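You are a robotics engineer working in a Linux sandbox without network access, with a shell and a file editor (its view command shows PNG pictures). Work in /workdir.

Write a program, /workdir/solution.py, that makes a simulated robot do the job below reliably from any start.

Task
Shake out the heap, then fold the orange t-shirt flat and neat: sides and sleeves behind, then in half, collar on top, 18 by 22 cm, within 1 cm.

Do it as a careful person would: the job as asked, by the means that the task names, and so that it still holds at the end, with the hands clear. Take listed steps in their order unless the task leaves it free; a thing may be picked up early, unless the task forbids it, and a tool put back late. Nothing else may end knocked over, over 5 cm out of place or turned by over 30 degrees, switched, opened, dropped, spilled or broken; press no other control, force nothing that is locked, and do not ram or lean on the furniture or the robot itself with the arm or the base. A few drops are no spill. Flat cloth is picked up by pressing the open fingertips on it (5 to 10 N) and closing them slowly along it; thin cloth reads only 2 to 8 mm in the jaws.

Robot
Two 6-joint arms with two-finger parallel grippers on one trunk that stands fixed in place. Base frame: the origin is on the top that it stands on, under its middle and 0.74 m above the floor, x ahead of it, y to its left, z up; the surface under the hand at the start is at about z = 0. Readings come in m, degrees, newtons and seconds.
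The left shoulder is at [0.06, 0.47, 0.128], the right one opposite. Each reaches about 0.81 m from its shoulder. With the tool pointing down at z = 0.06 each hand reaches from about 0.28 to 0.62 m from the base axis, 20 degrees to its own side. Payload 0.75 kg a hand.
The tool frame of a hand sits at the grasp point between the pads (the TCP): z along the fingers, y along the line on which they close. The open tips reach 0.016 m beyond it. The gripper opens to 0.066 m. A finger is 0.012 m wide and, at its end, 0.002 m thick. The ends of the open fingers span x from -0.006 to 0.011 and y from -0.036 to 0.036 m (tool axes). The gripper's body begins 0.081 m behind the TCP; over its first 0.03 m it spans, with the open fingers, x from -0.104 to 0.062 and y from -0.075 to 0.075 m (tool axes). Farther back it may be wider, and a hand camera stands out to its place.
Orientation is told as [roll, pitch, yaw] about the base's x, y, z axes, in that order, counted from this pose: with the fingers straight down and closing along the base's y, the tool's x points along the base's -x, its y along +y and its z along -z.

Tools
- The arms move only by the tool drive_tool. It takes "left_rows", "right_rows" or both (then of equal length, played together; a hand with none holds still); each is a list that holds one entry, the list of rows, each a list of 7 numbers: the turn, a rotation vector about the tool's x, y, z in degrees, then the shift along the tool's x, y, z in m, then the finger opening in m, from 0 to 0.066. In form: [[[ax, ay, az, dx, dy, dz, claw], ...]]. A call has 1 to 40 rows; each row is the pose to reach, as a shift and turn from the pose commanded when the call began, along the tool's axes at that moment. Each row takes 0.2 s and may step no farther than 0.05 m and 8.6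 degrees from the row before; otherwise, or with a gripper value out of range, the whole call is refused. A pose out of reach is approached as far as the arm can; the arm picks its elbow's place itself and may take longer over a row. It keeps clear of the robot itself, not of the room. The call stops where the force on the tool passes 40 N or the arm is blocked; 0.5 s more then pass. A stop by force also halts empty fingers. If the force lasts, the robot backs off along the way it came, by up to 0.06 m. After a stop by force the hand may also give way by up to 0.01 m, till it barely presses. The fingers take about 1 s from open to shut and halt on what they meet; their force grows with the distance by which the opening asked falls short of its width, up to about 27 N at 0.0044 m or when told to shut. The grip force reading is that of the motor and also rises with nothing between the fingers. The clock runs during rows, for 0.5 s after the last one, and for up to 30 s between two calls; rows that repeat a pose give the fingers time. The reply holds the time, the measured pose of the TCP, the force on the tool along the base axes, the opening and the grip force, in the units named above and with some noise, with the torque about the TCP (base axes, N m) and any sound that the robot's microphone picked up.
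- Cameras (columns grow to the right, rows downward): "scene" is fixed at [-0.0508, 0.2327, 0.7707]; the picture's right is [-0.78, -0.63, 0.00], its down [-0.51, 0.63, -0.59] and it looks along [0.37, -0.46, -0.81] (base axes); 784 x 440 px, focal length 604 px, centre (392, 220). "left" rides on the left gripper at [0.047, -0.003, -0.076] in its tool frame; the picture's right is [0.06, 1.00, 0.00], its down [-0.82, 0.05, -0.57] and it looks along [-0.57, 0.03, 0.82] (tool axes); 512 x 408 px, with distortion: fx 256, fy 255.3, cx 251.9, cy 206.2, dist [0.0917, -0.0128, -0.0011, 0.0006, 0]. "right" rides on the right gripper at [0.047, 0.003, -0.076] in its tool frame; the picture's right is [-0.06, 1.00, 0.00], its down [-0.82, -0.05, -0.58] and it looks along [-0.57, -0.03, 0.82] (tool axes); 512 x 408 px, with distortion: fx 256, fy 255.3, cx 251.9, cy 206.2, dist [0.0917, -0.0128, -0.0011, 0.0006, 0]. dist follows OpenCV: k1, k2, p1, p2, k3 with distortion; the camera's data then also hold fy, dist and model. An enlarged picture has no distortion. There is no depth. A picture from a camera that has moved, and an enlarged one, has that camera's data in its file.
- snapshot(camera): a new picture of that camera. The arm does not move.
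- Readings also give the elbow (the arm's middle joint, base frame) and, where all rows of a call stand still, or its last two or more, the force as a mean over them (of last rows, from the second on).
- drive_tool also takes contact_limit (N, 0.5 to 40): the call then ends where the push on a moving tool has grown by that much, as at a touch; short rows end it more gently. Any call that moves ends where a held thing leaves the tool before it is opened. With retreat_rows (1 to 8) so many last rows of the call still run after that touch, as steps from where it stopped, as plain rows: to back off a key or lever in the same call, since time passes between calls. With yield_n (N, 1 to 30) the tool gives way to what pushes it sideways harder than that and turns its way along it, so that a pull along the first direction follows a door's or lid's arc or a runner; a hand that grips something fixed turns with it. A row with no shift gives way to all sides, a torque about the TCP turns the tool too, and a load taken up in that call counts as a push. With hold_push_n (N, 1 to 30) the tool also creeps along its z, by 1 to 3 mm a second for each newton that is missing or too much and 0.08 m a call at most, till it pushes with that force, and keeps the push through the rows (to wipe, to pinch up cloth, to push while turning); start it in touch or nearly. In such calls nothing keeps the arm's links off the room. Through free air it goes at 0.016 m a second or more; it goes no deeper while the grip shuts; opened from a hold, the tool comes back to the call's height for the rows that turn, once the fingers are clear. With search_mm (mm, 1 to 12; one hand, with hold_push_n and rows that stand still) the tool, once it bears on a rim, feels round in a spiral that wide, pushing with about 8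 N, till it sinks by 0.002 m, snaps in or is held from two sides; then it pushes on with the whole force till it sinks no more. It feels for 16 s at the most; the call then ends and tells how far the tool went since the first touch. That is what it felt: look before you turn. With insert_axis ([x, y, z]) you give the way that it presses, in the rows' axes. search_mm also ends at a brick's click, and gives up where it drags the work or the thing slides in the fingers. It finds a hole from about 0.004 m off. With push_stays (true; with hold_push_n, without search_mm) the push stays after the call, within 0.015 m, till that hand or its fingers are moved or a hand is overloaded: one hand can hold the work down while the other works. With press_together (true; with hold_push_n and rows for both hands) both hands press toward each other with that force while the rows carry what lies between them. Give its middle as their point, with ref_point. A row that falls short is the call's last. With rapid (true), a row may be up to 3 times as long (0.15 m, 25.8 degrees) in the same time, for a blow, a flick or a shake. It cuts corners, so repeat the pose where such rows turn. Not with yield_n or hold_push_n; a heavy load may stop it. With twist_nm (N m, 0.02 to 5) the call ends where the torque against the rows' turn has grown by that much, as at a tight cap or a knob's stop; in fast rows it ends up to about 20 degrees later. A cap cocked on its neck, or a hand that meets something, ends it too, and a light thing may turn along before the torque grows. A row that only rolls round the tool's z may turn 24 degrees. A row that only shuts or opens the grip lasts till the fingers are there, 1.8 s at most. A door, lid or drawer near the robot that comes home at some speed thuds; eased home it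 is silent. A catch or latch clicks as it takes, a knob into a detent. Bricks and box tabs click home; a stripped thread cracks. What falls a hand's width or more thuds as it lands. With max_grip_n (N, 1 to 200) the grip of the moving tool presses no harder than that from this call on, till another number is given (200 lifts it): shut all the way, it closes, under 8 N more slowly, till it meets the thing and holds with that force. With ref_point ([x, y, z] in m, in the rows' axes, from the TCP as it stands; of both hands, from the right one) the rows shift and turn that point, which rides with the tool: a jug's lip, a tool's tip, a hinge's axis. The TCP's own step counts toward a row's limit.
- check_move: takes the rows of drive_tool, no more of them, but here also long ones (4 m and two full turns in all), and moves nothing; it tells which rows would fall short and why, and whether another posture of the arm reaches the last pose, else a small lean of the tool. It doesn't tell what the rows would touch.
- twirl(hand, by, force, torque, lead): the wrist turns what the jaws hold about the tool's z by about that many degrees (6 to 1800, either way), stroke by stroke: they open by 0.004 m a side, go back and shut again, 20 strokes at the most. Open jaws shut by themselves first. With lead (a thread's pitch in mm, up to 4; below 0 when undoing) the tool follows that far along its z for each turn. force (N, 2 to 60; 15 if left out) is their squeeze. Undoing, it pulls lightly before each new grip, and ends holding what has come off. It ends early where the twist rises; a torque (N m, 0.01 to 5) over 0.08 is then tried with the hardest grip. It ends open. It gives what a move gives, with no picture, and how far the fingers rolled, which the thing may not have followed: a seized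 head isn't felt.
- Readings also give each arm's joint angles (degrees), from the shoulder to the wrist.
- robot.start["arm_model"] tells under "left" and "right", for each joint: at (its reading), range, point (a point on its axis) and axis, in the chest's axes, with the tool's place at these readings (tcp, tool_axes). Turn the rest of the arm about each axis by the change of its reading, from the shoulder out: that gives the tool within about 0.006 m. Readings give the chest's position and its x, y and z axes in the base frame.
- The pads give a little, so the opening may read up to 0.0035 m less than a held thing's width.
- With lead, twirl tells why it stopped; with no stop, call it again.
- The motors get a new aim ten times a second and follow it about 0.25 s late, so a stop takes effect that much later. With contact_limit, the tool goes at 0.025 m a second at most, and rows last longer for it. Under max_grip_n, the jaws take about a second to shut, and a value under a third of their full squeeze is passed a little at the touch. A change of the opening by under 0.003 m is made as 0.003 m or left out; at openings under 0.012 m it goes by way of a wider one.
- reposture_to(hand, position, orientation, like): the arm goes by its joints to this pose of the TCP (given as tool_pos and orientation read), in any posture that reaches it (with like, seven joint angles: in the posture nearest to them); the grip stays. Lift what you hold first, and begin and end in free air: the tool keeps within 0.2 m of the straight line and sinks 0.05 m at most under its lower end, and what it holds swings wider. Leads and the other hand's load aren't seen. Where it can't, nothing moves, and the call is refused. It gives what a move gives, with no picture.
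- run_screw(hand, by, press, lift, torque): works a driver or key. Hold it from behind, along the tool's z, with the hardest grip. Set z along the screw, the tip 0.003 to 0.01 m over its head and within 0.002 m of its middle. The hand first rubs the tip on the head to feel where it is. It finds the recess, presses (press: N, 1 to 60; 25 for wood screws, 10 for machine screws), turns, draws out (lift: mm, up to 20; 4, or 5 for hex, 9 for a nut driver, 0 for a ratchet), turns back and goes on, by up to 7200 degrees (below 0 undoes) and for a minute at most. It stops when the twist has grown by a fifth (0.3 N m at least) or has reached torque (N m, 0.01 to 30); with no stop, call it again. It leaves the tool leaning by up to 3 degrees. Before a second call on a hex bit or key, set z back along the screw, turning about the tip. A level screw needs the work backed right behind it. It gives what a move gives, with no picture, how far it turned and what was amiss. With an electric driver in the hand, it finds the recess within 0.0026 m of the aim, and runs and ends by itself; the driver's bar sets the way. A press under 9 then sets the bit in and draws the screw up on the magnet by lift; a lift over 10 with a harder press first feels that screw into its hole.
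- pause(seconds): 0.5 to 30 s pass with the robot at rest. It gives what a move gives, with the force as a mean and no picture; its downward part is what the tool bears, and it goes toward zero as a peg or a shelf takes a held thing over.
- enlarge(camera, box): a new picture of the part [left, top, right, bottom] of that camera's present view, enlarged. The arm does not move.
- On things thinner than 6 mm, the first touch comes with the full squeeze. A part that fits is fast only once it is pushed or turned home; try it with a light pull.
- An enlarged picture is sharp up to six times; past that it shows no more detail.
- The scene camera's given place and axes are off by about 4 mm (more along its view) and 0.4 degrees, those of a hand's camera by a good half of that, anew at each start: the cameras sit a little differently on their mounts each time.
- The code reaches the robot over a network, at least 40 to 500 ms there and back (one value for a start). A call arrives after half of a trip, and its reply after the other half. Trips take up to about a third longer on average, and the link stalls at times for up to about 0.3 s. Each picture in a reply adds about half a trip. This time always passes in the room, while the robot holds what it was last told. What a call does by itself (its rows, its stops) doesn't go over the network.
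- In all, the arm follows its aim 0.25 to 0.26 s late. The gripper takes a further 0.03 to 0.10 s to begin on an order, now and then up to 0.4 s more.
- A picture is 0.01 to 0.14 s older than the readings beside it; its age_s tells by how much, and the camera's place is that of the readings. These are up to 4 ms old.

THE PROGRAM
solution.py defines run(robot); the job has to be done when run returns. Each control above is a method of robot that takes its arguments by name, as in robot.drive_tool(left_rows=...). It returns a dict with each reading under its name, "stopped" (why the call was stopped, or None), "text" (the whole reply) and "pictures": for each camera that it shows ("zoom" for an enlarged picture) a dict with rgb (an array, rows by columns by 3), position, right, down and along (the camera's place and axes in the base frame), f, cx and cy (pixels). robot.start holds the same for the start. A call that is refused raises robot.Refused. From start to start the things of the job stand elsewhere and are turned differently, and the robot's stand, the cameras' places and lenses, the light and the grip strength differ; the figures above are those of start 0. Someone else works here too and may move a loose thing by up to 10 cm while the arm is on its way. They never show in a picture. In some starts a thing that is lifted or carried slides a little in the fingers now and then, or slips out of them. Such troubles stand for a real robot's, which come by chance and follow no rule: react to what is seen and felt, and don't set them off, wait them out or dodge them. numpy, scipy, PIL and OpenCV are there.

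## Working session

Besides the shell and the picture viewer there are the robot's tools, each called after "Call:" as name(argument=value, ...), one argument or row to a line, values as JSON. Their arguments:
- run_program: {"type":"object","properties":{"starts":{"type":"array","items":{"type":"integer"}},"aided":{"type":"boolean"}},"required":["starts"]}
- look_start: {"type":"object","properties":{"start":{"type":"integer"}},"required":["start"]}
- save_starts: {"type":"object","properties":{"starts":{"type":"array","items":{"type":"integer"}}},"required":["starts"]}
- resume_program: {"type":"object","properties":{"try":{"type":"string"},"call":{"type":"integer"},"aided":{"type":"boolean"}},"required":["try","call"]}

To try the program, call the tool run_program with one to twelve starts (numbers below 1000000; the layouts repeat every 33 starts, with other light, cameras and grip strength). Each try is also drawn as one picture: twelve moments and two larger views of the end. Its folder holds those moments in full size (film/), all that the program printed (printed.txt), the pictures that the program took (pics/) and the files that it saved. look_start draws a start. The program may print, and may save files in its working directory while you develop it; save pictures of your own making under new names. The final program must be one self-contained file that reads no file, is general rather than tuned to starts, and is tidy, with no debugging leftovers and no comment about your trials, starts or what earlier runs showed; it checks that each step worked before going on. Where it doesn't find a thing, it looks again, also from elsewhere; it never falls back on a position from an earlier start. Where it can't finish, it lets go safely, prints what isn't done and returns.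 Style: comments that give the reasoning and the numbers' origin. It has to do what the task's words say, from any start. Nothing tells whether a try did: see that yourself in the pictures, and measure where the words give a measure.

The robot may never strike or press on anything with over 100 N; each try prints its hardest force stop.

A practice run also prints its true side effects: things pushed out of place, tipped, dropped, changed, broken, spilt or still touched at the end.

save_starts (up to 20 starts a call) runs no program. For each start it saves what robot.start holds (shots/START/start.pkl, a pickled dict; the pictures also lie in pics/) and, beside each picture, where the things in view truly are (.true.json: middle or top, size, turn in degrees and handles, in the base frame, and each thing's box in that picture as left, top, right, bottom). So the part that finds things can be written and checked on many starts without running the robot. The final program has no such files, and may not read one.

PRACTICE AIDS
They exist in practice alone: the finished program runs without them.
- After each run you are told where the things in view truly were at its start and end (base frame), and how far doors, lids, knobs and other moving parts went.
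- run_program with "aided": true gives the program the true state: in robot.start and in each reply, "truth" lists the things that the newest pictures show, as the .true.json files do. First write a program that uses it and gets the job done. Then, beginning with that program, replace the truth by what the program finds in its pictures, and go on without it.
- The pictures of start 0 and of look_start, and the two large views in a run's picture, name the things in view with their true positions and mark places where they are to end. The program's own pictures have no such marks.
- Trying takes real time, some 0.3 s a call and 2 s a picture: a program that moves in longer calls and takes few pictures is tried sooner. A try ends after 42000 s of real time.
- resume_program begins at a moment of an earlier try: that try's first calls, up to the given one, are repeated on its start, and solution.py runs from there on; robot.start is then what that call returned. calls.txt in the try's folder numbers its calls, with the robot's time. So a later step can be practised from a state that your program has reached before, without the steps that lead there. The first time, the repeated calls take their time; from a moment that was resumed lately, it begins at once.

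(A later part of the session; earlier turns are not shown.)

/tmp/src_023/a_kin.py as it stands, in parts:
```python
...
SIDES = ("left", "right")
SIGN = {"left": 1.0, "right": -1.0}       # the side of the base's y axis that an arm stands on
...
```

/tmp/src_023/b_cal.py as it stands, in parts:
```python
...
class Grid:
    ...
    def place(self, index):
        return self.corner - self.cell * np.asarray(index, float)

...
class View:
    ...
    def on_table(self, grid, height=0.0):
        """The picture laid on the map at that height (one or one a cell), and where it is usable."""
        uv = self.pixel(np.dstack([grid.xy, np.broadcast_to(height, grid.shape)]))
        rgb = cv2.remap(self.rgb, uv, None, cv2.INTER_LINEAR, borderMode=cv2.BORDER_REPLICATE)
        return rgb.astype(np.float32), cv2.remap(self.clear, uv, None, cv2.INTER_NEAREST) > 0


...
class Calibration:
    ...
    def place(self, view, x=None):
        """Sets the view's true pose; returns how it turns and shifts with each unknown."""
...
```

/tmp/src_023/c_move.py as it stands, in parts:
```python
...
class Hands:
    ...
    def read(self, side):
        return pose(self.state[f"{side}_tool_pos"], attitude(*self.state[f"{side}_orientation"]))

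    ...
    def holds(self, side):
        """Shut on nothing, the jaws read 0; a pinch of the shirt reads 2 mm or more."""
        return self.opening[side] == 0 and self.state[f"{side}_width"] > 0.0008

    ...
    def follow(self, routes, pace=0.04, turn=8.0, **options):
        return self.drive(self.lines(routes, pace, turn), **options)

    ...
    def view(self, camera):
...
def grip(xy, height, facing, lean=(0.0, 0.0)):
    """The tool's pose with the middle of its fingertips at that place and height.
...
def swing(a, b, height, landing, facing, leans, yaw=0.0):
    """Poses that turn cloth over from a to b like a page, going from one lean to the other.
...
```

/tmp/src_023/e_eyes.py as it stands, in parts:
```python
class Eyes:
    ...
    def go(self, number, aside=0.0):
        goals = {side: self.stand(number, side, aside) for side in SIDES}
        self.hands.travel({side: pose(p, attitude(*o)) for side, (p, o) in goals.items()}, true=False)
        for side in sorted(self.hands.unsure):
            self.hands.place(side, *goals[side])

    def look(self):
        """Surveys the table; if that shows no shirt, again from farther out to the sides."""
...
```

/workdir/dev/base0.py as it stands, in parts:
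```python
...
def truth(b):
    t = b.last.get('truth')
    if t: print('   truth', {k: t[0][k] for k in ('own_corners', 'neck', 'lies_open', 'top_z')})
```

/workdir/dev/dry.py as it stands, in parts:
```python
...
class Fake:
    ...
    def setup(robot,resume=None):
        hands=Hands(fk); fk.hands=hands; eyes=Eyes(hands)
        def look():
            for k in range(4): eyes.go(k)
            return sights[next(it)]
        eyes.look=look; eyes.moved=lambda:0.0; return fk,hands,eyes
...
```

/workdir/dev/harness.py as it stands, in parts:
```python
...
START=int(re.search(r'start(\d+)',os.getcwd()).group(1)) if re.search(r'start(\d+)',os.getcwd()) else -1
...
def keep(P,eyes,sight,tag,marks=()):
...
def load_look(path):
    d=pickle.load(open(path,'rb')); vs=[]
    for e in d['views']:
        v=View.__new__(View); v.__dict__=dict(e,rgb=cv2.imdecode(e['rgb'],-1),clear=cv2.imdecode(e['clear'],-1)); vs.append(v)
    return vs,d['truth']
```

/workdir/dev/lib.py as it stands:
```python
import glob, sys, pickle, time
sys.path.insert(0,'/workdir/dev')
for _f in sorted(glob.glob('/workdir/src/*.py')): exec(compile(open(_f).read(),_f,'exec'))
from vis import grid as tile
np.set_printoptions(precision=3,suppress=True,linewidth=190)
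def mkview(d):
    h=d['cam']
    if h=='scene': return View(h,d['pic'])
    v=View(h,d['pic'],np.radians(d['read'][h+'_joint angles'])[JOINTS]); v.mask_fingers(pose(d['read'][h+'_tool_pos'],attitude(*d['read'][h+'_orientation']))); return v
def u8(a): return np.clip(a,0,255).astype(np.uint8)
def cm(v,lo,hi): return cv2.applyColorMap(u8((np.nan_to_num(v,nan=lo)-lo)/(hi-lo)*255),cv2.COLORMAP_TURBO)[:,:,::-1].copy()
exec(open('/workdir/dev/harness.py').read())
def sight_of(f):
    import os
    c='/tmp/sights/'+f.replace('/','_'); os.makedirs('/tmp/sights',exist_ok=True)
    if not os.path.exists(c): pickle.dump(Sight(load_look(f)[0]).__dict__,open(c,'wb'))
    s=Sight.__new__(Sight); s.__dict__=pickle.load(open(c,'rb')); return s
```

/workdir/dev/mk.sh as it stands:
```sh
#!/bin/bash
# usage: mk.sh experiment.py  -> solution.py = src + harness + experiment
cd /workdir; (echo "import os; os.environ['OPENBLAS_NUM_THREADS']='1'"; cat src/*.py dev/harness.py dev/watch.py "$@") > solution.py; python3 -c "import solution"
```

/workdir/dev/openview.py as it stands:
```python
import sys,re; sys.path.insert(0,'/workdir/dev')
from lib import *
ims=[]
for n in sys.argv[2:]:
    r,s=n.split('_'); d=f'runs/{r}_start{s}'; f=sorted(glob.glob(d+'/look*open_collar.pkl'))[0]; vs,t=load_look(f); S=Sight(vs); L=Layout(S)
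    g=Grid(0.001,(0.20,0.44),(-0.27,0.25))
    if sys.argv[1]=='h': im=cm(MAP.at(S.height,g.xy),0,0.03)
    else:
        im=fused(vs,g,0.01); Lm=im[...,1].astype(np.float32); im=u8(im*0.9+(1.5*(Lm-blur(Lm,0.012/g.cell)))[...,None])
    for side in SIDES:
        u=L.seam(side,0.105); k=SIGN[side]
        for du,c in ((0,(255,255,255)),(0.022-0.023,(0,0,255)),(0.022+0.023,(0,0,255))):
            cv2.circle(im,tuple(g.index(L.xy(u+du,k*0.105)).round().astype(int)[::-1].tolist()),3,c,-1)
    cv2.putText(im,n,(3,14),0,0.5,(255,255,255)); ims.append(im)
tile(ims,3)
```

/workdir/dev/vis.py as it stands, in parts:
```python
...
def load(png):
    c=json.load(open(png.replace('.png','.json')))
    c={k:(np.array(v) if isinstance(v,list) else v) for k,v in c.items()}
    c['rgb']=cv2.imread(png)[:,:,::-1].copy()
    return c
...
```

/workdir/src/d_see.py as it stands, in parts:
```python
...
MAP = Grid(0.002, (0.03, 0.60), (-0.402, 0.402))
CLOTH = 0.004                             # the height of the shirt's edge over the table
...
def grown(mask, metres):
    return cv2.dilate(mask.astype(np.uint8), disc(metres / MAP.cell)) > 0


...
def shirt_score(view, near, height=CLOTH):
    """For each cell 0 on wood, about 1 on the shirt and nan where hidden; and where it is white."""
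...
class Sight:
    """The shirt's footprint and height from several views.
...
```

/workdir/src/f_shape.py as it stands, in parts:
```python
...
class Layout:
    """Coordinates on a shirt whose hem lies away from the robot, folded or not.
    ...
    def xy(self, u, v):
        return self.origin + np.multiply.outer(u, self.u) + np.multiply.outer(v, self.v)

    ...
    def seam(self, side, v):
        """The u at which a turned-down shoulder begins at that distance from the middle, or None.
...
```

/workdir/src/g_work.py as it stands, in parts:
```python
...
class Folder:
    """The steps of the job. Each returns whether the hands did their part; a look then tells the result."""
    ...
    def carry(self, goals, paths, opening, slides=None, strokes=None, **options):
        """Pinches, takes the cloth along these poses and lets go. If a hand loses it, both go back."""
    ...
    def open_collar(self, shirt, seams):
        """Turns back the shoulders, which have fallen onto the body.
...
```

View /tmp/m.png

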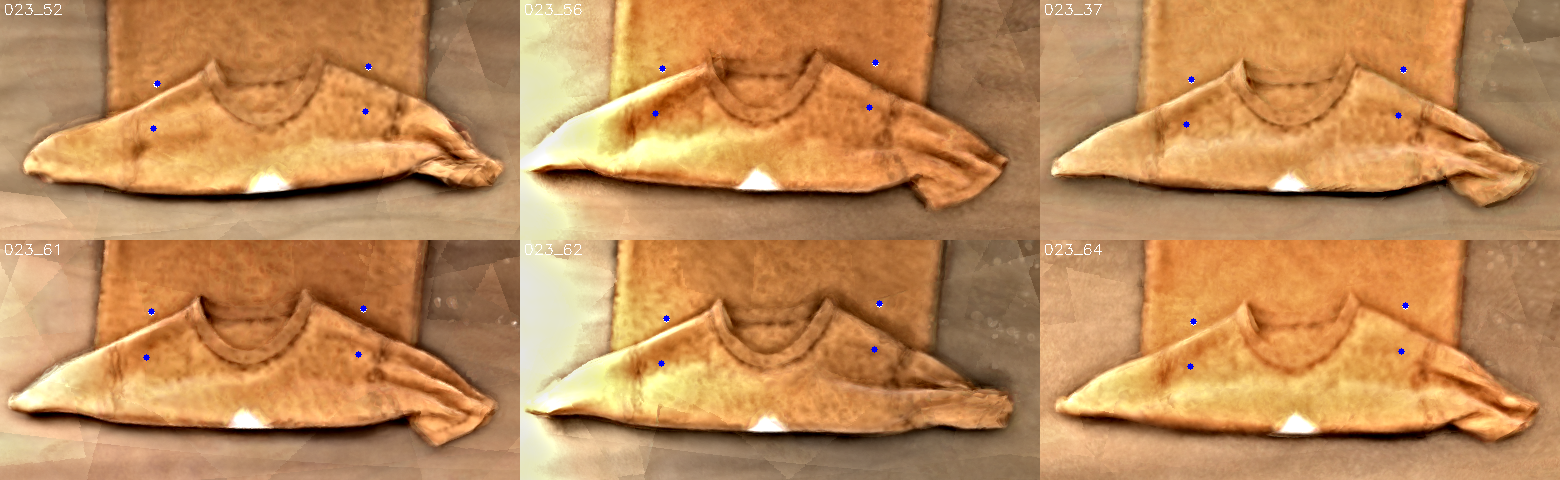

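```bash
cd /workdir; cat > dev/x14.py <<'E'
import json
def pop():
    q=json.load(open('/workdir/dev/queue.json')); i=next(i for i,e in enumerate(q) if e['start']==START); e=q.pop(i); json.dump(q,open('/workdir/dev/queue.json','w')); return e
def run(robot):
    e=pop(); P,hands,eyes=setup(robot,resume=(e['run'],e['call'])); hands.unsure=set(); F=Folder(hands,eyes); eyes.moved=lambda:False
    S=Sight.__new__(Sight); import glob
    S.__dict__=pickle.load(open(sorted(glob.glob(f"/tmp/sights/runs_{e['run']}_look*open_collar.pkl"))[0],'rb')); shirt=Layout(S)
    goals,paths,slides={},{},{}; w,tilt,v=e.get('w',0.046),e.get('tilt',7),e.get('v',0.105)
    for side in SIDES:
        k,inward=SIGN[side],-SIGN[side]*shirt.v; u=shirt.seam(side,v)+e.get('far',-0.001)+w/2
        a,b=shirt.xy(u,k*v),shirt.xy(0.395-0.55*(v-0.105)-max(e.get('slide',0),0)*0.5,k*(v+0.005)); slides[side]=e.get('slide',0)*shirt.u
        goals[side]=grip(a,e.get('z',0.0025)+w/2*np.radians(tilt),inward,20*inward-tilt*shirt.u)
        paths[side]=swing(a+slides[side],b,0.07,0.018,inward,[20*inward]*2)
    ok=F.carry(goals,paths,w,slides,stages=(0.006,0.0)); eyes.go(0); P.snapshot(camera='scene'); t=P.truth[0]
    oc=np.array(t['own_corners']); txt=open('log.txt').read()
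    calls=re.findall(r'#(\d+) drive_tool rows=(\d+) (\{.*?\}).*\n +l tips \[(.*?)\].* F \[(.*?)\] w (\S+) .*\n +r tips \[(.*?)\].* F \[(.*?)\] w (\S+) ',txt)
    k=next(i for i,c in enumerate(calls) if 'max_grip' in c[2]); z=lambda c:f"{float(c[3].split()[2]):4.1f}/{float(c[6].split()[2]):4.1f}"
    line=f"{e} ok={ok} z {z(calls[k-1])} {z(calls[k])} w {[round(x*1000,1) for x in F.widths.values()]} hem0 {shirt.origin[0]:.3f} xs {np.sort(oc[:,0])} neck {t['neck']} top {t['top_z']} open {t.get('lies_open')} {os.path.basename(os.getcwd())}"
    print(line,file=open('/workdir/dev/results.txt','a'))
E
cat > /tmp/prep.py <<'E'
import sys; sys.path.insert(0,'/workdir/dev')
from lib import *
for r in sys.argv[1:]:
    f=sorted(glob.glob(f'runs/{r}/look*open_collar.pkl'))[0]; sight_of(f); print(f)
E
python3 /tmp/prep.py 023_start52 023_start56 022_start52 022_start56 021_start37; ls /tmp/sights | grep "52_look040\|56_look040"
python3 - <<'E'
import json
vs=[dict(w=0.04,slide=0.02,z=0.005,tilt=8),dict(z=0.006),dict(slide=-0.015),dict(w=0.032,far=0.008,tilt=10,z=0.004)]
q=[dict(start=s,run=f'023_start{s}',call=38,**v) for s in (52,56) for v in vs]
json.dump(q,open('/workdir/dev/queue.json','w'))
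E
rm -f dev/results.txt; bash dev/mk.sh dev/x14.py; sed -n 36,42p runs/023_start52/calls.txt | cut -c1-100
```

```text
runs/023_start52/look040_open_collar.pkl
runs/023_start56/look040_open_collar.pkl
runs/022_start52/look043_open_collar.pkl
runs/022_start56/look040_open_collar.pkl
runs/021_start37/look044_open_collar.pkl
runs_022_start56_look040_open_collar.pkl
runs_023_start52_look040_open_collar.pkl
runs_023_start56_look040_open_collar.pkl
36 58.6 s snapshot
37 58.7 s snapshot
38 62.6 s drive_tool
39 62.7 s snapshot
40 62.9 s snapshot
41 71.5 s drive_tool
42 74.1 s drive_tool
```

Call:
resume_program(
  try="023_start52",
  call=38,
  aided=true,
)

```text
start 52: the program ran to its end; ended at 80 s after 11 calls; force stops 0; side effects: none; picture: runs/024_start52/film.png
truly, at the start (base frame, m): orange t-shirt middle [0.334, 0.101, 0.032], its own corners (two of the hem, then the upper outer ends) [[0.256, 0.117, 0.001], [0.329, 0.106, 0.001], [0.357, -0.007, 0.001], [0.301, 0.19, 0.001]], the middle of its top edge [0.41, 0.058, 0.005], 21% lying open
truly, at the end (base frame, m): orange t-shirt middle [0.332, -0.021, 0.007], its own corners (two of the hem, then the upper outer ends) [[0.521, 0.117, 0.012], [0.507, -0.188, 0.008], [0.257, -0.241, 0.004], [0.271, 0.21, 0.001]], the middle of its top edge [0.355, -0.019, 0.006], 67% lying open
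```

Call:
resume_program(
  try="023_start56",
  call=38,
  aided=true,
)

```text
start 56: the program ran to its end; ended at 82 s after 11 calls; force stops 0; side effects: none; picture: runs/025_start56/film.png
truly, at the start (base frame, m): orange t-shirt middle [0.333, 0.027, 0.032], its own corners (two of the hem, then the upper outer ends) [[0.256, 0.045, 0.001], [0.328, 0.032, 0.001], [0.354, -0.081, 0.001], [0.302, 0.116, 0.001]], the middle of its top edge [0.408, -0.018, 0.005], 21% lying open
truly, at the end (base frame, m): orange t-shirt middle [0.344, 0.005, 0.006], its own corners (two of the hem, then the upper outer ends) [[0.543, 0.139, 0.002], [0.509, -0.175, 0.002], [0.282, -0.22, 0.003], [0.278, 0.233, 0.007]], the middle of its top edge [0.37, 0.007, 0.006], 69% lying open
```

```bash
cd /workdir; cat dev/results.txt
```

```text
{'start': 52, 'run': '023_start52', 'call': 38, 'w': 0.04, 'slide': 0.02, 'z': 0.005, 'tilt': 8} ok=False z 11.2/ 9.8  7.0/ 3.0 w [0.0, 0.0] hem0 0.543 xs [0.257 0.271 0.507 0.521] neck [0.355, -0.019, 0.006] top 0.029 open 0.67 024_start52
{'start': 56, 'run': '023_start56', 'call': 38, 'w': 0.04, 'slide': 0.02, 'z': 0.005, 'tilt': 8} ok=False z 10.8/11.2  4.3/ 7.9 w [0.0, 1.9] hem0 0.546 xs [0.278 0.282 0.509 0.543] neck [0.37, 0.007, 0.006] top 0.027 open 0.69 025_start56
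```

Call:
resume_program(
  try="023_start52",
  call=38,
  aided=true,
)

```text
start 52: the program ran to its end; ended at 81 s after 11 calls; force stops 0; side effects: none; picture: runs/026_start52/film.png
truly, at the start (base frame, m): orange t-shirt middle [0.334, 0.101, 0.032], its own corners (two of the hem, then the upper outer ends) [[0.256, 0.117, 0.001], [0.329, 0.106, 0.001], [0.357, -0.007, 0.001], [0.301, 0.19, 0.001]], the middle of its top edge [0.41, 0.058, 0.005], 21% lying open
truly, at the end (base frame, m): orange t-shirt middle [0.336, -0.019, 0.007], its own corners (two of the hem, then the upper outer ends) [[0.515, 0.13, 0.012], [0.521, -0.176, 0.008], [0.258, -0.24, 0.006], [0.264, 0.206, 0.001]], the middle of its top edge [0.361, -0.018, 0.006], 67% lying open
```

Call:
resume_program(
  try="023_start52",
  call=38,
  aided=true,
)

```text
start 52: the program ran to its end; ended at 80 s after 11 calls; force stops 0; side effects: none; picture: runs/027_start52/film.png
truly, at the start (base frame, m): orange t-shirt middle [0.334, 0.101, 0.032], its own corners (two of the hem, then the upper outer ends) [[0.256, 0.117, 0.001], [0.329, 0.106, 0.001], [0.357, -0.007, 0.001], [0.301, 0.19, 0.001]], the middle of its top edge [0.41, 0.058, 0.005], 21% lying open
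truly, at the end (base frame, m): orange t-shirt middle [0.347, -0.024, 0.006], its own corners (two of the hem, then the upper outer ends) [[0.534, 0.116, 0.012], [0.525, -0.19, 0.007], [0.275, -0.245, 0.004], [0.287, 0.206, 0.001]], the middle of its top edge [0.371, -0.024, 0.006], 68% lying open
```

Call:
resume_program(
  try="023_start52",
  call=38,
  aided=true,
)

```text
start 52: the program ran to its end; ended at 90 s after 11 calls; force stops 0; side effects: none; picture: runs/028_start52/film.png
truly, at the start (base frame, m): orange t-shirt middle [0.334, 0.101, 0.032], its own corners (two of the hem, then the upper outer ends) [[0.256, 0.117, 0.001], [0.329, 0.106, 0.001], [0.357, -0.007, 0.001], [0.301, 0.19, 0.001]], the middle of its top edge [0.41, 0.058, 0.005], 21% lying open
truly, at the end (base frame, m): orange t-shirt middle [0.336, -0.022, 0.007], its own corners (two of the hem, then the upper outer ends) [[0.524, 0.118, 0.012], [0.514, -0.187, 0.008], [0.257, -0.241, 0.006], [0.274, 0.208, 0.001]], the middle of its top edge [0.358, -0.02, 0.006], 67% lying open
```

Call:
resume_program(
  try="023_start56",
  call=38,
  aided=true,
)

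```text
start 56: the program ran to its end; ended at 88 s after 11 calls; force stops 0; side effects: none; picture: runs/029_start56/film.png
truly, at the start (base frame, m): orange t-shirt middle [0.333, 0.027, 0.032], its own corners (two of the hem, then the upper outer ends) [[0.256, 0.045, 0.001], [0.328, 0.032, 0.001], [0.354, -0.081, 0.001], [0.302, 0.116, 0.001]], the middle of its top edge [0.408, -0.018, 0.005], 21% lying open
truly, at the end (base frame, m): orange t-shirt middle [0.351, 0.003, 0.006], its own corners (two of the hem, then the upper outer ends) [[0.551, 0.128, 0.002], [0.513, -0.179, 0.002], [0.285, -0.221, 0.003], [0.281, 0.231, 0.007]], the middle of its top edge [0.379, 0.005, 0.006], 69% lying open
```

Call:
resume_program(
  try="023_start56",
  call=38,
  aided=true,
)

```text
start 56: the program ran to its end; ended at 89 s after 15 calls; force stops 0; side effects: none; picture: runs/030_start56/film.png
truly, at the start (base frame, m): orange t-shirt middle [0.333, 0.027, 0.032], its own corners (two of the hem, then the upper outer ends) [[0.256, 0.045, 0.001], [0.328, 0.032, 0.001], [0.354, -0.081, 0.001], [0.302, 0.116, 0.001]], the middle of its top edge [0.408, -0.018, 0.005], 21% lying open
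truly, at the end (base frame, m): orange t-shirt middle [0.316, 0.017, 0.004], its own corners (two of the hem, then the upper outer ends) [[0.553, 0.143, 0.002], [0.518, -0.168, 0.002], [0.201, -0.197, 0.007], [0.25, 0.248, 0.007]], the middle of its top edge [0.132, 0.04, 0.002], 95% lying open
```

Call:
resume_program(
  try="023_start56",
  call=38,
  aided=true,
)

```text
start 56: the program ran to its end; ended at 83 s after 11 calls; force stops 0; side effects: none; picture: runs/031_start56/film.png
truly, at the start (base frame, m): orange t-shirt middle [0.333, 0.027, 0.032], its own corners (two of the hem, then the upper outer ends) [[0.256, 0.045, 0.001], [0.328, 0.032, 0.001], [0.354, -0.081, 0.001], [0.302, 0.116, 0.001]], the middle of its top edge [0.408, -0.018, 0.005], 21% lying open
truly, at the end (base frame, m): orange t-shirt middle [0.341, 0.004, 0.006], its own corners (two of the hem, then the upper outer ends) [[0.542, 0.135, 0.002], [0.506, -0.177, 0.003], [0.277, -0.221, 0.003], [0.274, 0.234, 0.007]], the middle of its top edge [0.367, 0.007, 0.006], 68% lying open
```

```bash
cd /workdir; sed "s/'run'.*'call': 38, //" dev/results.txt | tail -6
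```

```text
{'start': 52, 'z': 0.006} ok=False z 12.0/11.7 10.4/ 9.4 w [1.3, 0.3] hem0 0.543 xs [0.258 0.264 0.515 0.521] neck [0.361, -0.018, 0.006] top 0.033 open 0.67 026_start52
{'start': 52, 'slide': -0.015} ok=False z 10.0/ 8.0  7.2/ 4.3 w [1.3, 3.8] hem0 0.543 xs [0.275 0.287 0.525 0.534] neck [0.371, -0.024, 0.006] top 0.027 open 0.68 027_start52
{'start': 52, 'w': 0.032, 'far': 0.008, 'tilt': 10, 'z': 0.004} ok=False z 10.4/10.2  8.3/ 7.2 w [1.3, 0.0] hem0 0.543 xs [0.257 0.274 0.514 0.524] neck [0.358, -0.02, 0.006] top 0.032 open 0.67 028_start52
{'start': 56, 'z': 0.006} ok=False z 11.3/12.5  9.0/ 9.8 w [0.0, 2.1] hem0 0.546 xs [0.281 0.285 0.513 0.551] neck [0.379, 0.005, 0.006] top 0.027 open 0.69 029_start56
{'start': 56, 'slide': -0.015} ok=True z  8.3/10.2  5.6/ 7.7 w [2.5, 2.3] hem0 0.546 xs [0.201 0.25  0.518 0.553] neck [0.132, 0.04, 0.002] top 0.023 open 0.95 030_start56
{'start': 56, 'w': 0.032, 'far': 0.008, 'tilt': 10, 'z': 0.004} ok=False z 10.4/11.1  8.2/ 8.9 w [0.0, 0.0] hem0 0.546 xs [0.274 0.277 0.506 0.542] neck [0.367, 0.007, 0.006] top 0.027 open 0.68 031_start56
```

```bash
cd /workdir; sed -i "s/^    e=pop(); /    global FIRM; FIRM=0.001; e=pop(); /" dev/x14.py; python3 - <<'E'
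import json
vs=[dict(slide=-0.023,z=0.0045),dict(slide=-0.015,z=0.004,tilt=11),dict(slide=-0.023,w=0.056,z=0.0035,far=-0.005)]
q=[dict(start=s,run=f'023_start{s}',call=38,**v) for s in (52,56) for v in vs]
json.dump(q,open('/workdir/dev/queue.json','w'))
E
bash dev/mk.sh dev/x14.py
```

```text
(no output)
```

Call:
resume_program(
  try="023_start52",
  call=38,
  aided=true,
)

```text
start 52: the program ran to its end; ended at 86 s after 15 calls; force stops 0; side effects: none; picture: runs/032_start52/film.png
truly, at the start (base frame, m): orange t-shirt middle [0.334, 0.101, 0.032], its own corners (two of the hem, then the upper outer ends) [[0.256, 0.117, 0.001], [0.329, 0.106, 0.001], [0.357, -0.007, 0.001], [0.301, 0.19, 0.001]], the middle of its top edge [0.41, 0.058, 0.005], 21% lying open
truly, at the end (base frame, m): orange t-shirt middle [0.298, -0.016, 0.004], its own corners (two of the hem, then the upper outer ends) [[0.528, 0.116, 0.012], [0.509, -0.188, 0.007], [0.2, -0.234, 0.01], [0.212, 0.223, 0.011]], the middle of its top edge [0.109, -0.007, 0.002], 95% lying open
```

Call:
resume_program(
  try="023_start52",
  call=38,
  aided=true,
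)

```text
start 52: the program ran to its end; ended at 80 s after 11 calls; force stops 0; side effects: none; picture: runs/033_start52/film.png
truly, at the start (base frame, m): orange t-shirt middle [0.334, 0.101, 0.032], its own corners (two of the hem, then the upper outer ends) [[0.256, 0.117, 0.001], [0.329, 0.106, 0.001], [0.357, -0.007, 0.001], [0.301, 0.19, 0.001]], the middle of its top edge [0.41, 0.058, 0.005], 21% lying open
truly, at the end (base frame, m): orange t-shirt middle [0.337, -0.023, 0.006], its own corners (two of the hem, then the upper outer ends) [[0.531, 0.107, 0.012], [0.504, -0.197, 0.007], [0.257, -0.241, 0.004], [0.29, 0.208, 0.002]], the middle of its top edge [0.361, -0.022, 0.006], 68% lying open
```

Call:
resume_program(
  try="023_start52",
  call=38,
  aided=true,
)

```text
start 52: the program ran to its end; ended at 86 s after 15 calls; force stops 0; side effects: none; picture: runs/034_start52/film.png
truly, at the start (base frame, m): orange t-shirt middle [0.334, 0.101, 0.032], its own corners (two of the hem, then the upper outer ends) [[0.256, 0.117, 0.001], [0.329, 0.106, 0.001], [0.357, -0.007, 0.001], [0.301, 0.19, 0.001]], the middle of its top edge [0.41, 0.058, 0.005], 21% lying open
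truly, at the end (base frame, m): orange t-shirt middle [0.288, -0.016, 0.004], its own corners (two of the hem, then the upper outer ends) [[0.519, 0.111, 0.011], [0.496, -0.191, 0.007], [0.192, -0.23, 0.005], [0.211, 0.222, 0.01]], the middle of its top edge [0.099, -0.006, 0.002], 94% lying open
```

Call:
resume_program(
  try="023_start56",
  call=38,
  aided=true,
)

```text
start 56: the program ran to its end; ended at 82 s after 11 calls; force stops 0; side effects: none; picture: runs/035_start56/film.png
truly, at the start (base frame, m): orange t-shirt middle [0.333, 0.027, 0.032], its own corners (two of the hem, then the upper outer ends) [[0.256, 0.045, 0.001], [0.328, 0.032, 0.001], [0.354, -0.081, 0.001], [0.302, 0.116, 0.001]], the middle of its top edge [0.408, -0.018, 0.005], 21% lying open
truly, at the end (base frame, m): orange t-shirt middle [0.358, 0.0, 0.006], its own corners (two of the hem, then the upper outer ends) [[0.554, 0.126, 0.002], [0.519, -0.18, 0.004], [0.303, -0.225, 0.003], [0.286, 0.227, 0.007]], the middle of its top edge [0.385, 0.004, 0.006], 67% lying open
```

Call:
resume_program(
  try="023_start56",
  call=38,
  aided=true,
)

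```text
start 56: the program ran to its end; ended at 89 s after 15 calls; force stops 0; side effects: none; picture: runs/036_start56/film.png
truly, at the start (base frame, m): orange t-shirt middle [0.333, 0.027, 0.032], its own corners (two of the hem, then the upper outer ends) [[0.256, 0.045, 0.001], [0.328, 0.032, 0.001], [0.354, -0.081, 0.001], [0.302, 0.116, 0.001]], the middle of its top edge [0.408, -0.018, 0.005], 21% lying open
truly, at the end (base frame, m): orange t-shirt middle [0.243, 0.0, 0.008], its own corners (two of the hem, then the upper outer ends) [[0.449, -0.02, 0.004], [0.244, -0.177, 0.002], [0.199, -0.182, 0.019], [0.262, 0.237, 0.007]], the middle of its top edge [0.109, 0.041, 0.007], 68% lying open
```

Call:
resume_program(
  try="023_start56",
  call=38,
  aided=true,
)

```text
start 56: the program ran to its end; ended at 92 s after 19 calls; force stops 0; side effects: none; picture: runs/037_start56/film.png
truly, at the start (base frame, m): orange t-shirt middle [0.333, 0.027, 0.032], its own corners (two of the hem, then the upper outer ends) [[0.256, 0.045, 0.001], [0.328, 0.032, 0.001], [0.354, -0.081, 0.001], [0.302, 0.116, 0.001]], the middle of its top edge [0.408, -0.018, 0.005], 21% lying open
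truly, at the end (base frame, m): orange t-shirt middle [0.249, 0.002, 0.008], its own corners (two of the hem, then the upper outer ends) [[0.448, -0.013, 0.004], [0.254, -0.171, 0.002], [0.184, -0.199, 0.007], [0.26, 0.238, 0.007]], the middle of its top edge [0.122, 0.038, 0.003], 67% lying open
```

```bash
cd /workdir; sed "s/'run'.*'call': 38, //" dev/results.txt | tail -6
```

```text
{'start': 52, 'slide': -0.023, 'z': 0.0045} ok=True z 11.0/10.4  7.7/ 6.1 w [1.3, 3.2] hem0 0.543 xs [0.2   0.212 0.509 0.528] neck [0.109, -0.007, 0.002] top 0.022 open 0.95 032_start52
{'start': 52, 'slide': -0.015, 'z': 0.004, 'tilt': 11} ok=False z 12.3/12.1  8.7/ 6.3 w [1.3, 0.0] hem0 0.543 xs [0.257 0.29  0.504 0.531] neck [0.361, -0.022, 0.006] top 0.028 open 0.68 033_start52
{'start': 52, 'slide': -0.023, 'w': 0.056, 'z': 0.0035, 'far': -0.005} ok=True z 10.9/ 9.6  8.3/ 5.9 w [2.2, 2.9] hem0 0.543 xs [0.192 0.211 0.496 0.519] neck [0.099, -0.006, 0.002] top 0.022 open 0.94 034_start52
{'start': 56, 'slide': -0.023, 'z': 0.0045} ok=False z  9.7/10.9  5.7/ 8.0 w [0.0, 2.7] hem0 0.546 xs [0.286 0.303 0.519 0.554] neck [0.385, 0.004, 0.006] top 0.026 open 0.67 035_start56
{'start': 56, 'slide': -0.015, 'z': 0.004, 'tilt': 11} ok=True z 11.6/12.4  7.8/ 9.6 w [2.1, 2.9] hem0 0.546 xs [0.199 0.244 0.262 0.449] neck [0.109, 0.041, 0.007] top 0.042 open 0.68 036_start56
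{'start': 56, 'slide': -0.023, 'w': 0.056, 'z': 0.0035, 'far': -0.005} ok=True z  9.7/10.9  6.5/ 8.1 w [2.5, 2.7] hem0 0.546 xs [0.184 0.254 0.26  0.448] neck [0.122, 0.038, 0.003] top 0.04 open 0.67 037_start56
```

```bash
cd /workdir; ls runs | tail -3; cat dev/queue.json; grep -h "tips" runs/036_start56/log.txt | sed -n 5,20p | cut -c1-130
```

```text
035_start56
036_start56
037_start56
[]    l tips [351.769 111.244  42.884] off [2.1 0.  3.8] F [-1.0, -1.6, 3.3] w 0.0454 0.1 lag [ 0.1  0.4  0.2  0.4 -0.2  0. ]
    r tips [ 357.975 -101.663   42.516] off [2.5 0.3 3.4] F [-0.1, 1.7, 2.8] w 0.0454 0.1 lag [0.2 0.3 0.1 0.1 0.1 0.2]
    l tips [351.48  111.648  16.984] off [3.8 0.5 3.6] F [0.7, -1.2, 3.6] w 0.0454 0.1 lag [ 0.3  0.2  0.5  0.4 -0.3  0.1]
    r tips [ 357.802 -102.068   16.722] off [4.9 0.2 3. ] F [1.9, 1.8, 3.2] w 0.0454 0.1 lag [ 0.4  0.   0.3 -0.1  0.1  0.5]
    l tips [352.21  111.96   11.584] off [6.3 1.2 4.1] F [0.8, -1.0, 3.0] w 0.0454 0.1 lag [ 0.7  0.2  0.7  0.4 -0.3  0.1]
    r tips [ 357.644 -101.429   12.446] off [7.1 0.7 4.3] F [2.1, 0.1, 5.0] w 0.0454 0.0 lag [ 0.7  0.1  0.7 -0.2  0.1  0.7]
    l tips [359.36  109.25    7.826] off [-1.3  0.7  0.3] F [-5.8, 5.0, 2.0] w 0.0021 7.1 lag [-0.2  0.2 -0.1  0.5 -0.1 -0.1]
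    r tips [ 364.471 -102.886    9.581] off [-0.9  1.5  1.4] F [-6.2, -5.6, 3.6] w 0.0029 12.2 lag [-0.2  0.1 -0.  -0.1  0.2  0.3]
    l tips [349.995 115.662  50.209] off [ 4.8  3.3 -9. ] F [3.3, -3.2, -2.6] w 0.0021 6.9 lag [ 0.7 -1.4  0.4  0.1  0.1  0.9]
    r tips [ 347.462 -105.342   54.165] off [  0.3  -4.1 -12.5] F [1.0, 0.2, -4.4] w 0.0029 12.5 lag [ 0.4 -1.3 -0.4 -0.2  0.2  0.
    l tips [283.101 125.119  77.518] off [ 5.5  0.9 -4.5] F [6.2, -5.9, -0.5] w 0.0021 6.5 lag [ 0.5 -1.1  0.7  0.4 -0.1  0.8]
    r tips [271.039 -91.537  75.809] off [ 4.9 -0.6 -6.2] F [4.4, 8.4, -1.7] w 0.0029 11.6 lag [ 0.7 -1.2  0.4 -0.1 -0.   0.6]
    l tips [193.92  141.953  38.2  ] off [ 7.1  1.8 -2.8] F [4.3, -6.5, -2.0] w 0.0021 6.6 lag [ 0.8 -0.8  0.5  0.8 -0.1  0.9]
    r tips [164.172 -76.507  47.204] off [6.8 0.6 4.1] F [1.9, 1.9, 3.4] w 0.0029 11.7 lag [ 0.7  0.3  0.4  0.5 -0.3  0.2]
    l tips [172.37  142.116  23.978] off [8.2 1.1 3.2] F [1.7, -0.4, 2.9] w 0.0021 6.4 lag [ 1.   0.4  0.2  0.9 -0.   0.8]
    r tips [140.117 -73.561  17.924] off [8.  1.8 4.1] F [2.1, 1.6, 3.8] w 0.0029 12.0 lag [ 0.9  0.3  0.4  0.6 -0.1  0.2]
```

```bash
cd /workdir; rm -f /tmp/m.png; python3 dev/openview.py h 023_52 023_56 023_37 023_61 023_62 023_64 022_52 022_56 021_37
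```

```text
(no output)
```

View /tmp/m.png

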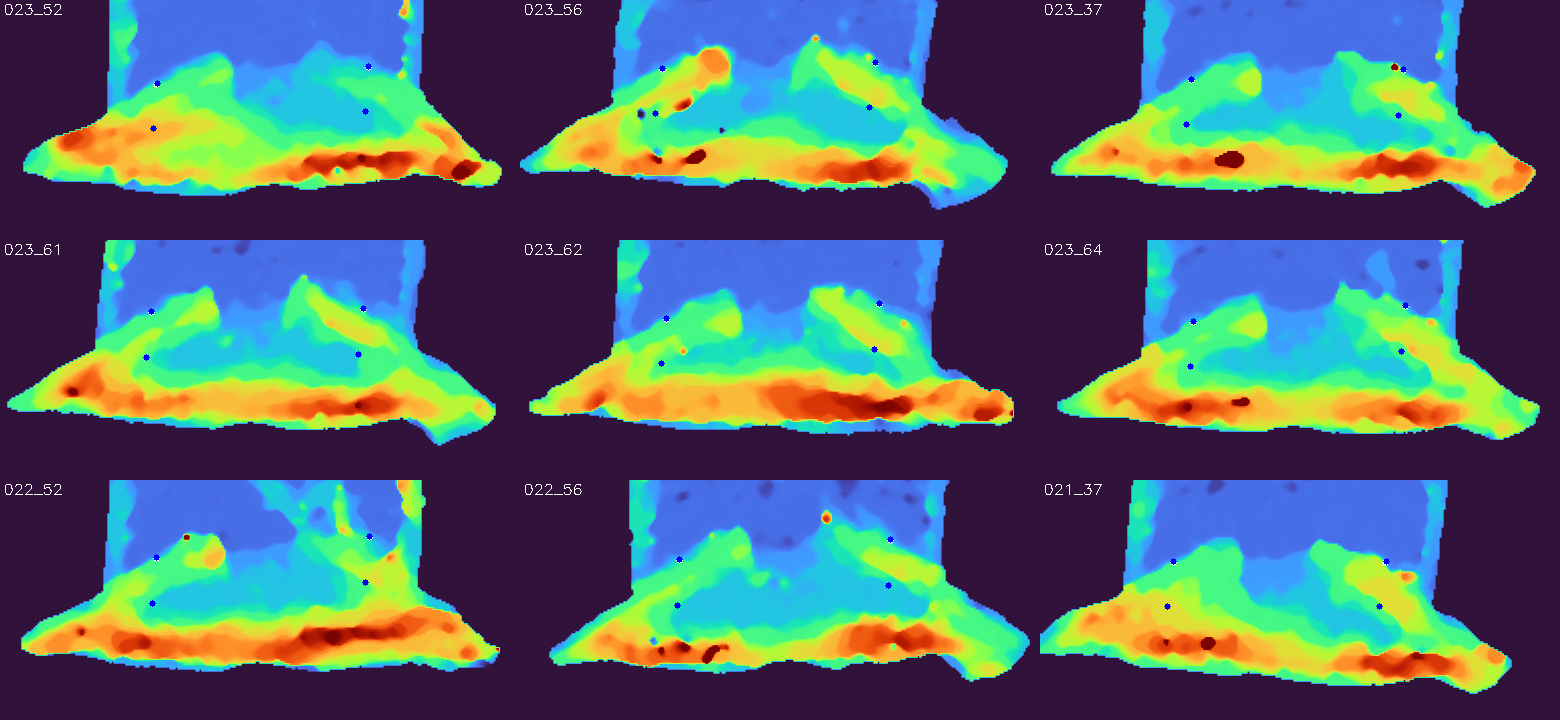

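```bash
cd /workdir; python3 - <<'E'
s=open('dev/x14.py').read()
s=s.replace("    ok=F.carry(","""    follow=hands.follow; st={'n':0}
    def fol(routes,*a,**k):
        r=follow(routes,*a,**k)
        if len(routes['left'] if 'left' in routes else [])==2 and a==(0.028,) and all(hands.holds(s) for s in SIDES) and st['n']<2:
            st['n']+=1; vs=[hands.view(c) for c in ('left','right','scene')]
            for v in vs: eyes.calibration.place(v)
            pickle.dump(dict(views=[dict(v.__dict__,rgb=cv2.imencode('.png',v.rgb)[1],clear=cv2.imencode('.png',v.clear)[1]) for v in vs],truth=P.truth),open(f"mid{st['n']}.pkl",'wb'))
            e[f"hem{st['n']}"]=np.round(P.truth[0]['own_corners'],3)[:2,:2].tolist()
            if st['n']==2 and e.get('back'): return False
        return r
    hands.follow=fol
    ok=F.carry(""")
s=s.replace("    oc=np.array","    if e.get('back'): keep(P,eyes,eyes.look(),'after')\n    oc=np.array")
open('dev/x14.py','w').write(s)
import json
q=[dict(start=52,run='023_start52',call=38,back=1),dict(start=56,run='023_start56',call=38,slide=-0.015,z=0.004,tilt=11,back=1),dict(start=56,run='023_start56',call=38,slide=-0.015),dict(start=52,run='023_start52',call=38,slide=-0.023,z=0.0045)]
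json.dump(q,open('/workdir/dev/queue.json','w'))
E
bash dev/mk.sh dev/x14.py
```

```text
(no output)
```

Call:
resume_program(
  try="023_start52",
  call=38,
  aided=true,
)

```text
start 52: the program ran to its end; ended at 97 s after 24 calls; force stops 0; side effects: none; picture: runs/038_start52/film.png
truly, at the start (base frame, m): orange t-shirt middle [0.334, 0.101, 0.032], its own corners (two of the hem, then the upper outer ends) [[0.256, 0.117, 0.001], [0.329, 0.106, 0.001], [0.357, -0.007, 0.001], [0.301, 0.19, 0.001]], the middle of its top edge [0.41, 0.058, 0.005], 21% lying open
truly, at the end (base frame, m): orange t-shirt middle [0.327, -0.022, 0.006], its own corners (two of the hem, then the upper outer ends) [[0.517, 0.11, 0.01], [0.498, -0.192, 0.008], [0.254, -0.244, 0.004], [0.277, 0.209, 0.001]], the middle of its top edge [0.35, -0.022, 0.006], 68% lying open
```

Call:
resume_program(
  try="023_start52",
  call=38,
  aided=true,
)

```text
start 52: the program ran to its end; ended at 87 s after 21 calls; force stops 0; side effects: none; picture: runs/039_start52/film.png
truly, at the start (base frame, m): orange t-shirt middle [0.334, 0.101, 0.032], its own corners (two of the hem, then the upper outer ends) [[0.256, 0.117, 0.001], [0.329, 0.106, 0.001], [0.357, -0.007, 0.001], [0.301, 0.19, 0.001]], the middle of its top edge [0.41, 0.058, 0.005], 21% lying open
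truly, at the end (base frame, m): orange t-shirt middle [0.299, -0.015, 0.004], its own corners (two of the hem, then the upper outer ends) [[0.529, 0.115, 0.011], [0.511, -0.188, 0.007], [0.203, -0.229, 0.009], [0.215, 0.223, 0.011]], the middle of its top edge [0.11, -0.006, 0.002], 95% lying open
```

Call:
resume_program(
  try="023_start56",
  call=38,
  aided=true,
)

```text
start 56: the program ran to its end; ended at 99 s after 33 calls; force stops 0; side effects: none; picture: runs/040_start56/film.png
truly, at the start (base frame, m): orange t-shirt middle [0.333, 0.027, 0.032], its own corners (two of the hem, then the upper outer ends) [[0.256, 0.045, 0.001], [0.328, 0.032, 0.001], [0.354, -0.081, 0.001], [0.302, 0.116, 0.001]], the middle of its top edge [0.408, -0.018, 0.005], 21% lying open
truly, at the end (base frame, m): orange t-shirt middle [0.365, 0.004, 0.006], its own corners (two of the hem, then the upper outer ends) [[0.553, 0.132, 0.002], [0.523, -0.174, 0.002], [0.311, -0.219, 0.003], [0.305, 0.227, 0.006]], the middle of its top edge [0.393, 0.009, 0.006], 66% lying open
```

Call:
resume_program(
  try="023_start56",
  call=38,
  aided=true,
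)

```text
start 56: the program ran to its end; ended at 90 s after 21 calls; force stops 0; side effects: none; picture: runs/041_start56/film.png
truly, at the start (base frame, m): orange t-shirt middle [0.333, 0.027, 0.032], its own corners (two of the hem, then the upper outer ends) [[0.256, 0.045, 0.001], [0.328, 0.032, 0.001], [0.354, -0.081, 0.001], [0.302, 0.116, 0.001]], the middle of its top edge [0.408, -0.018, 0.005], 21% lying open
truly, at the end (base frame, m): orange t-shirt middle [0.315, 0.017, 0.004], its own corners (two of the hem, then the upper outer ends) [[0.552, 0.143, 0.002], [0.518, -0.167, 0.002], [0.198, -0.199, 0.008], [0.25, 0.249, 0.007]], the middle of its top edge [0.13, 0.04, 0.002], 95% lying open
```

```bash
cd /workdir; sed "s/'run'.*'call': 38, //" dev/results.txt | tail -4
```

```text
{'start': 52, 'back': 1} ok=False z 10.0/ 8.2  8.0/ 5.3 w [1.9, 0.0] hem0 0.543 xs [0.254 0.277 0.498 0.517] neck [0.35, -0.022, 0.006] top 0.028 open 0.68 038_start52
{'start': 52, 'slide': -0.023, 'z': 0.0045, 'hem1': [[0.544, 0.115], [0.536, -0.189]], 'hem2': [[0.544, 0.115], [0.536, -0.188]]} ok=True z 10.8/10.1  7.6/ 5.3 w [1.3, 3.5] hem0 0.543 xs [0.203 0.215 0.511 0.529] neck [0.11, -0.006, 0.002] top 0.022 open 0.95 039_start52
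{'start': 56, 'slide': -0.015, 'z': 0.004, 'tilt': 11, 'back': 1, 'hem1': [[0.553, 0.132], [0.523, -0.174]], 'hem2': [[0.553, 0.132], [0.523, -0.174]]} ok=False z 11.4/12.6  7.5/ 8.4 w [2.1, 2.3] hem0 0.546 xs [0.305 0.311 0.523 0.553] neck [0.393, 0.009, 0.006] top 0.027 open 0.66 040_start56
{'start': 56, 'slide': -0.015, 'hem1': [[0.556, 0.132], [0.525, -0.173]], 'hem2': [[0.556, 0.132], [0.525, -0.173]]} ok=True z  8.5/10.3  5.4/ 7.5 w [2.5, 2.3] hem0 0.546 xs [0.198 0.25  0.518 0.552] neck [0.13, 0.04, 0.002] top 0.023 open 0.95 041_start56
```

```bash
cd /workdir; ls runs/036_start56/film | head -20; rm -f /tmp/m.png; python3 - <<'E'
import sys,glob; sys.path.insert(0,'dev')
from lib import *
ims=[]
for r in ('036_start56','037_start56'):
    fs=sorted(glob.glob(f'runs/{r}/film/*'))
    for f in fs[-8:]:
        im=cv2.imread(f)[:,:,::-1]; ims.append(cv2.resize(im,(400,int(400*im.shape[0]/im.shape[1]))))
h=min(i.shape[0] for i in ims); tile([i[:h] for i in ims],4)
E
```

```text
00_60s.png
01_66s.png
02_66s.png
03_71s.png
04_77s.png
05_77s.png
06_82s.png
07_82s.png
08_88s.png
09_88s.png
10_88s.png
11_89s.png
```

View /tmp/m.png

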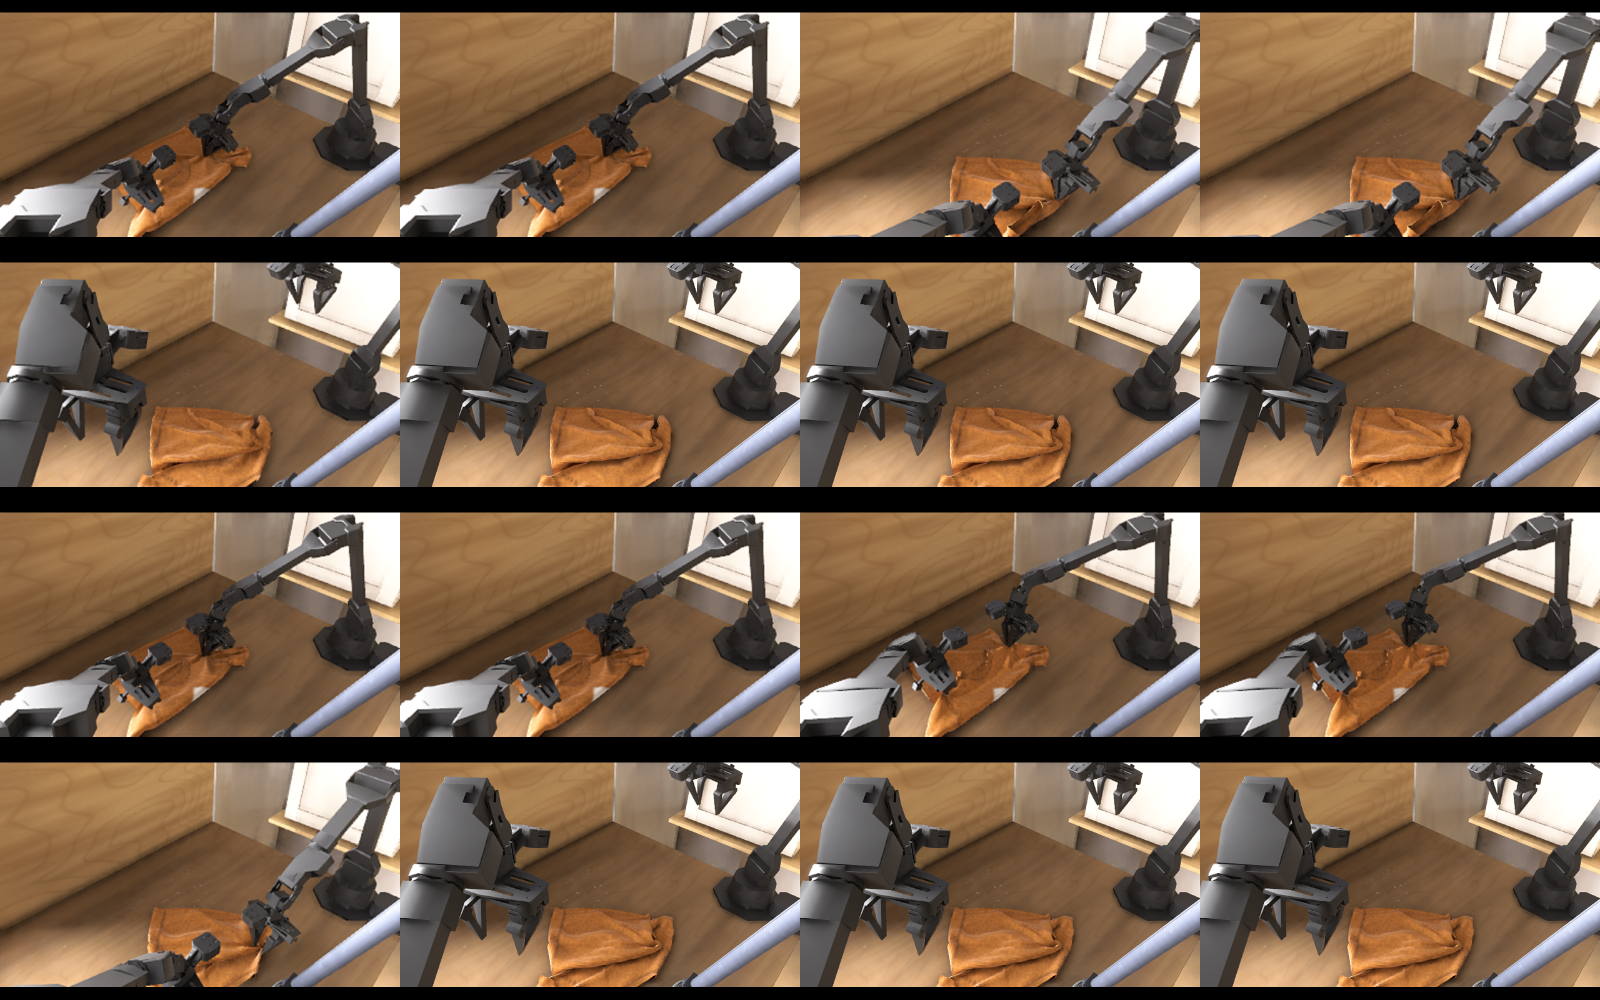

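```bash
cd /workdir; cat > dev/midview.py <<'E'
import sys; sys.path.insert(0,'/workdir/dev')
from lib import *
ims=[]
for r in sys.argv[1:]:
    s=r.split('start')[1]; S=sight_of(f'runs/023_start{s}/look040_open_collar.pkl'); L=Layout(S)
    for k in (1,2):
        try: vs,t=load_look(f'runs/{r}/mid{k}.pkl')
        except FileNotFoundError: continue
        uv=L.uv(MAP.xy); strip=(np.abs(uv[...,0]-0.035)<0.015)&(np.abs(uv[...,1])<0.14); out=[]
        for v in vs:
            sc,_=shirt_score(v,grown(S.mask,0.02)); im=u8(v.on_table(MAP,CLOTH)[0]); im[np.isnan(sc)]//=3
            im[strip&(sc<0.4)]=(255,0,0); im[strip&(sc>=0.4)]=(0,200,0); ims.append(im[:200,70:330]); out.append((int((sc[strip]<0.4).sum()),int(np.isfinite(sc[strip]).sum())))
        print(r,k,out,np.round(t[0]['own_corners'],3)[:2,:2].tolist())
tile(ims,6)
E
rm -f /tmp/m.png; python3 dev/midview.py 039_start52 040_start56 041_start56
```

```text
039_start52 1 [(0, 0), (0, 59), (62, 1028)] [[0.544, 0.115], [0.536, -0.189]]
039_start52 2 [(0, 0), (0, 0), (140, 1083)] [[0.544, 0.115], [0.536, -0.188]]
040_start56 1 [(0, 0), (0, 29), (279, 936)] [[0.553, 0.132], [0.523, -0.174]]
040_start56 2 [(0, 0), (0, 0), (4, 552)] [[0.553, 0.132], [0.523, -0.174]]
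041_start56 1 [(0, 0), (0, 35), (95, 704)] [[0.556, 0.132], [0.525, -0.173]]
041_start56 2 [(0, 0), (0, 0), (3, 554)] [[0.556, 0.132], [0.525, -0.173]]
```

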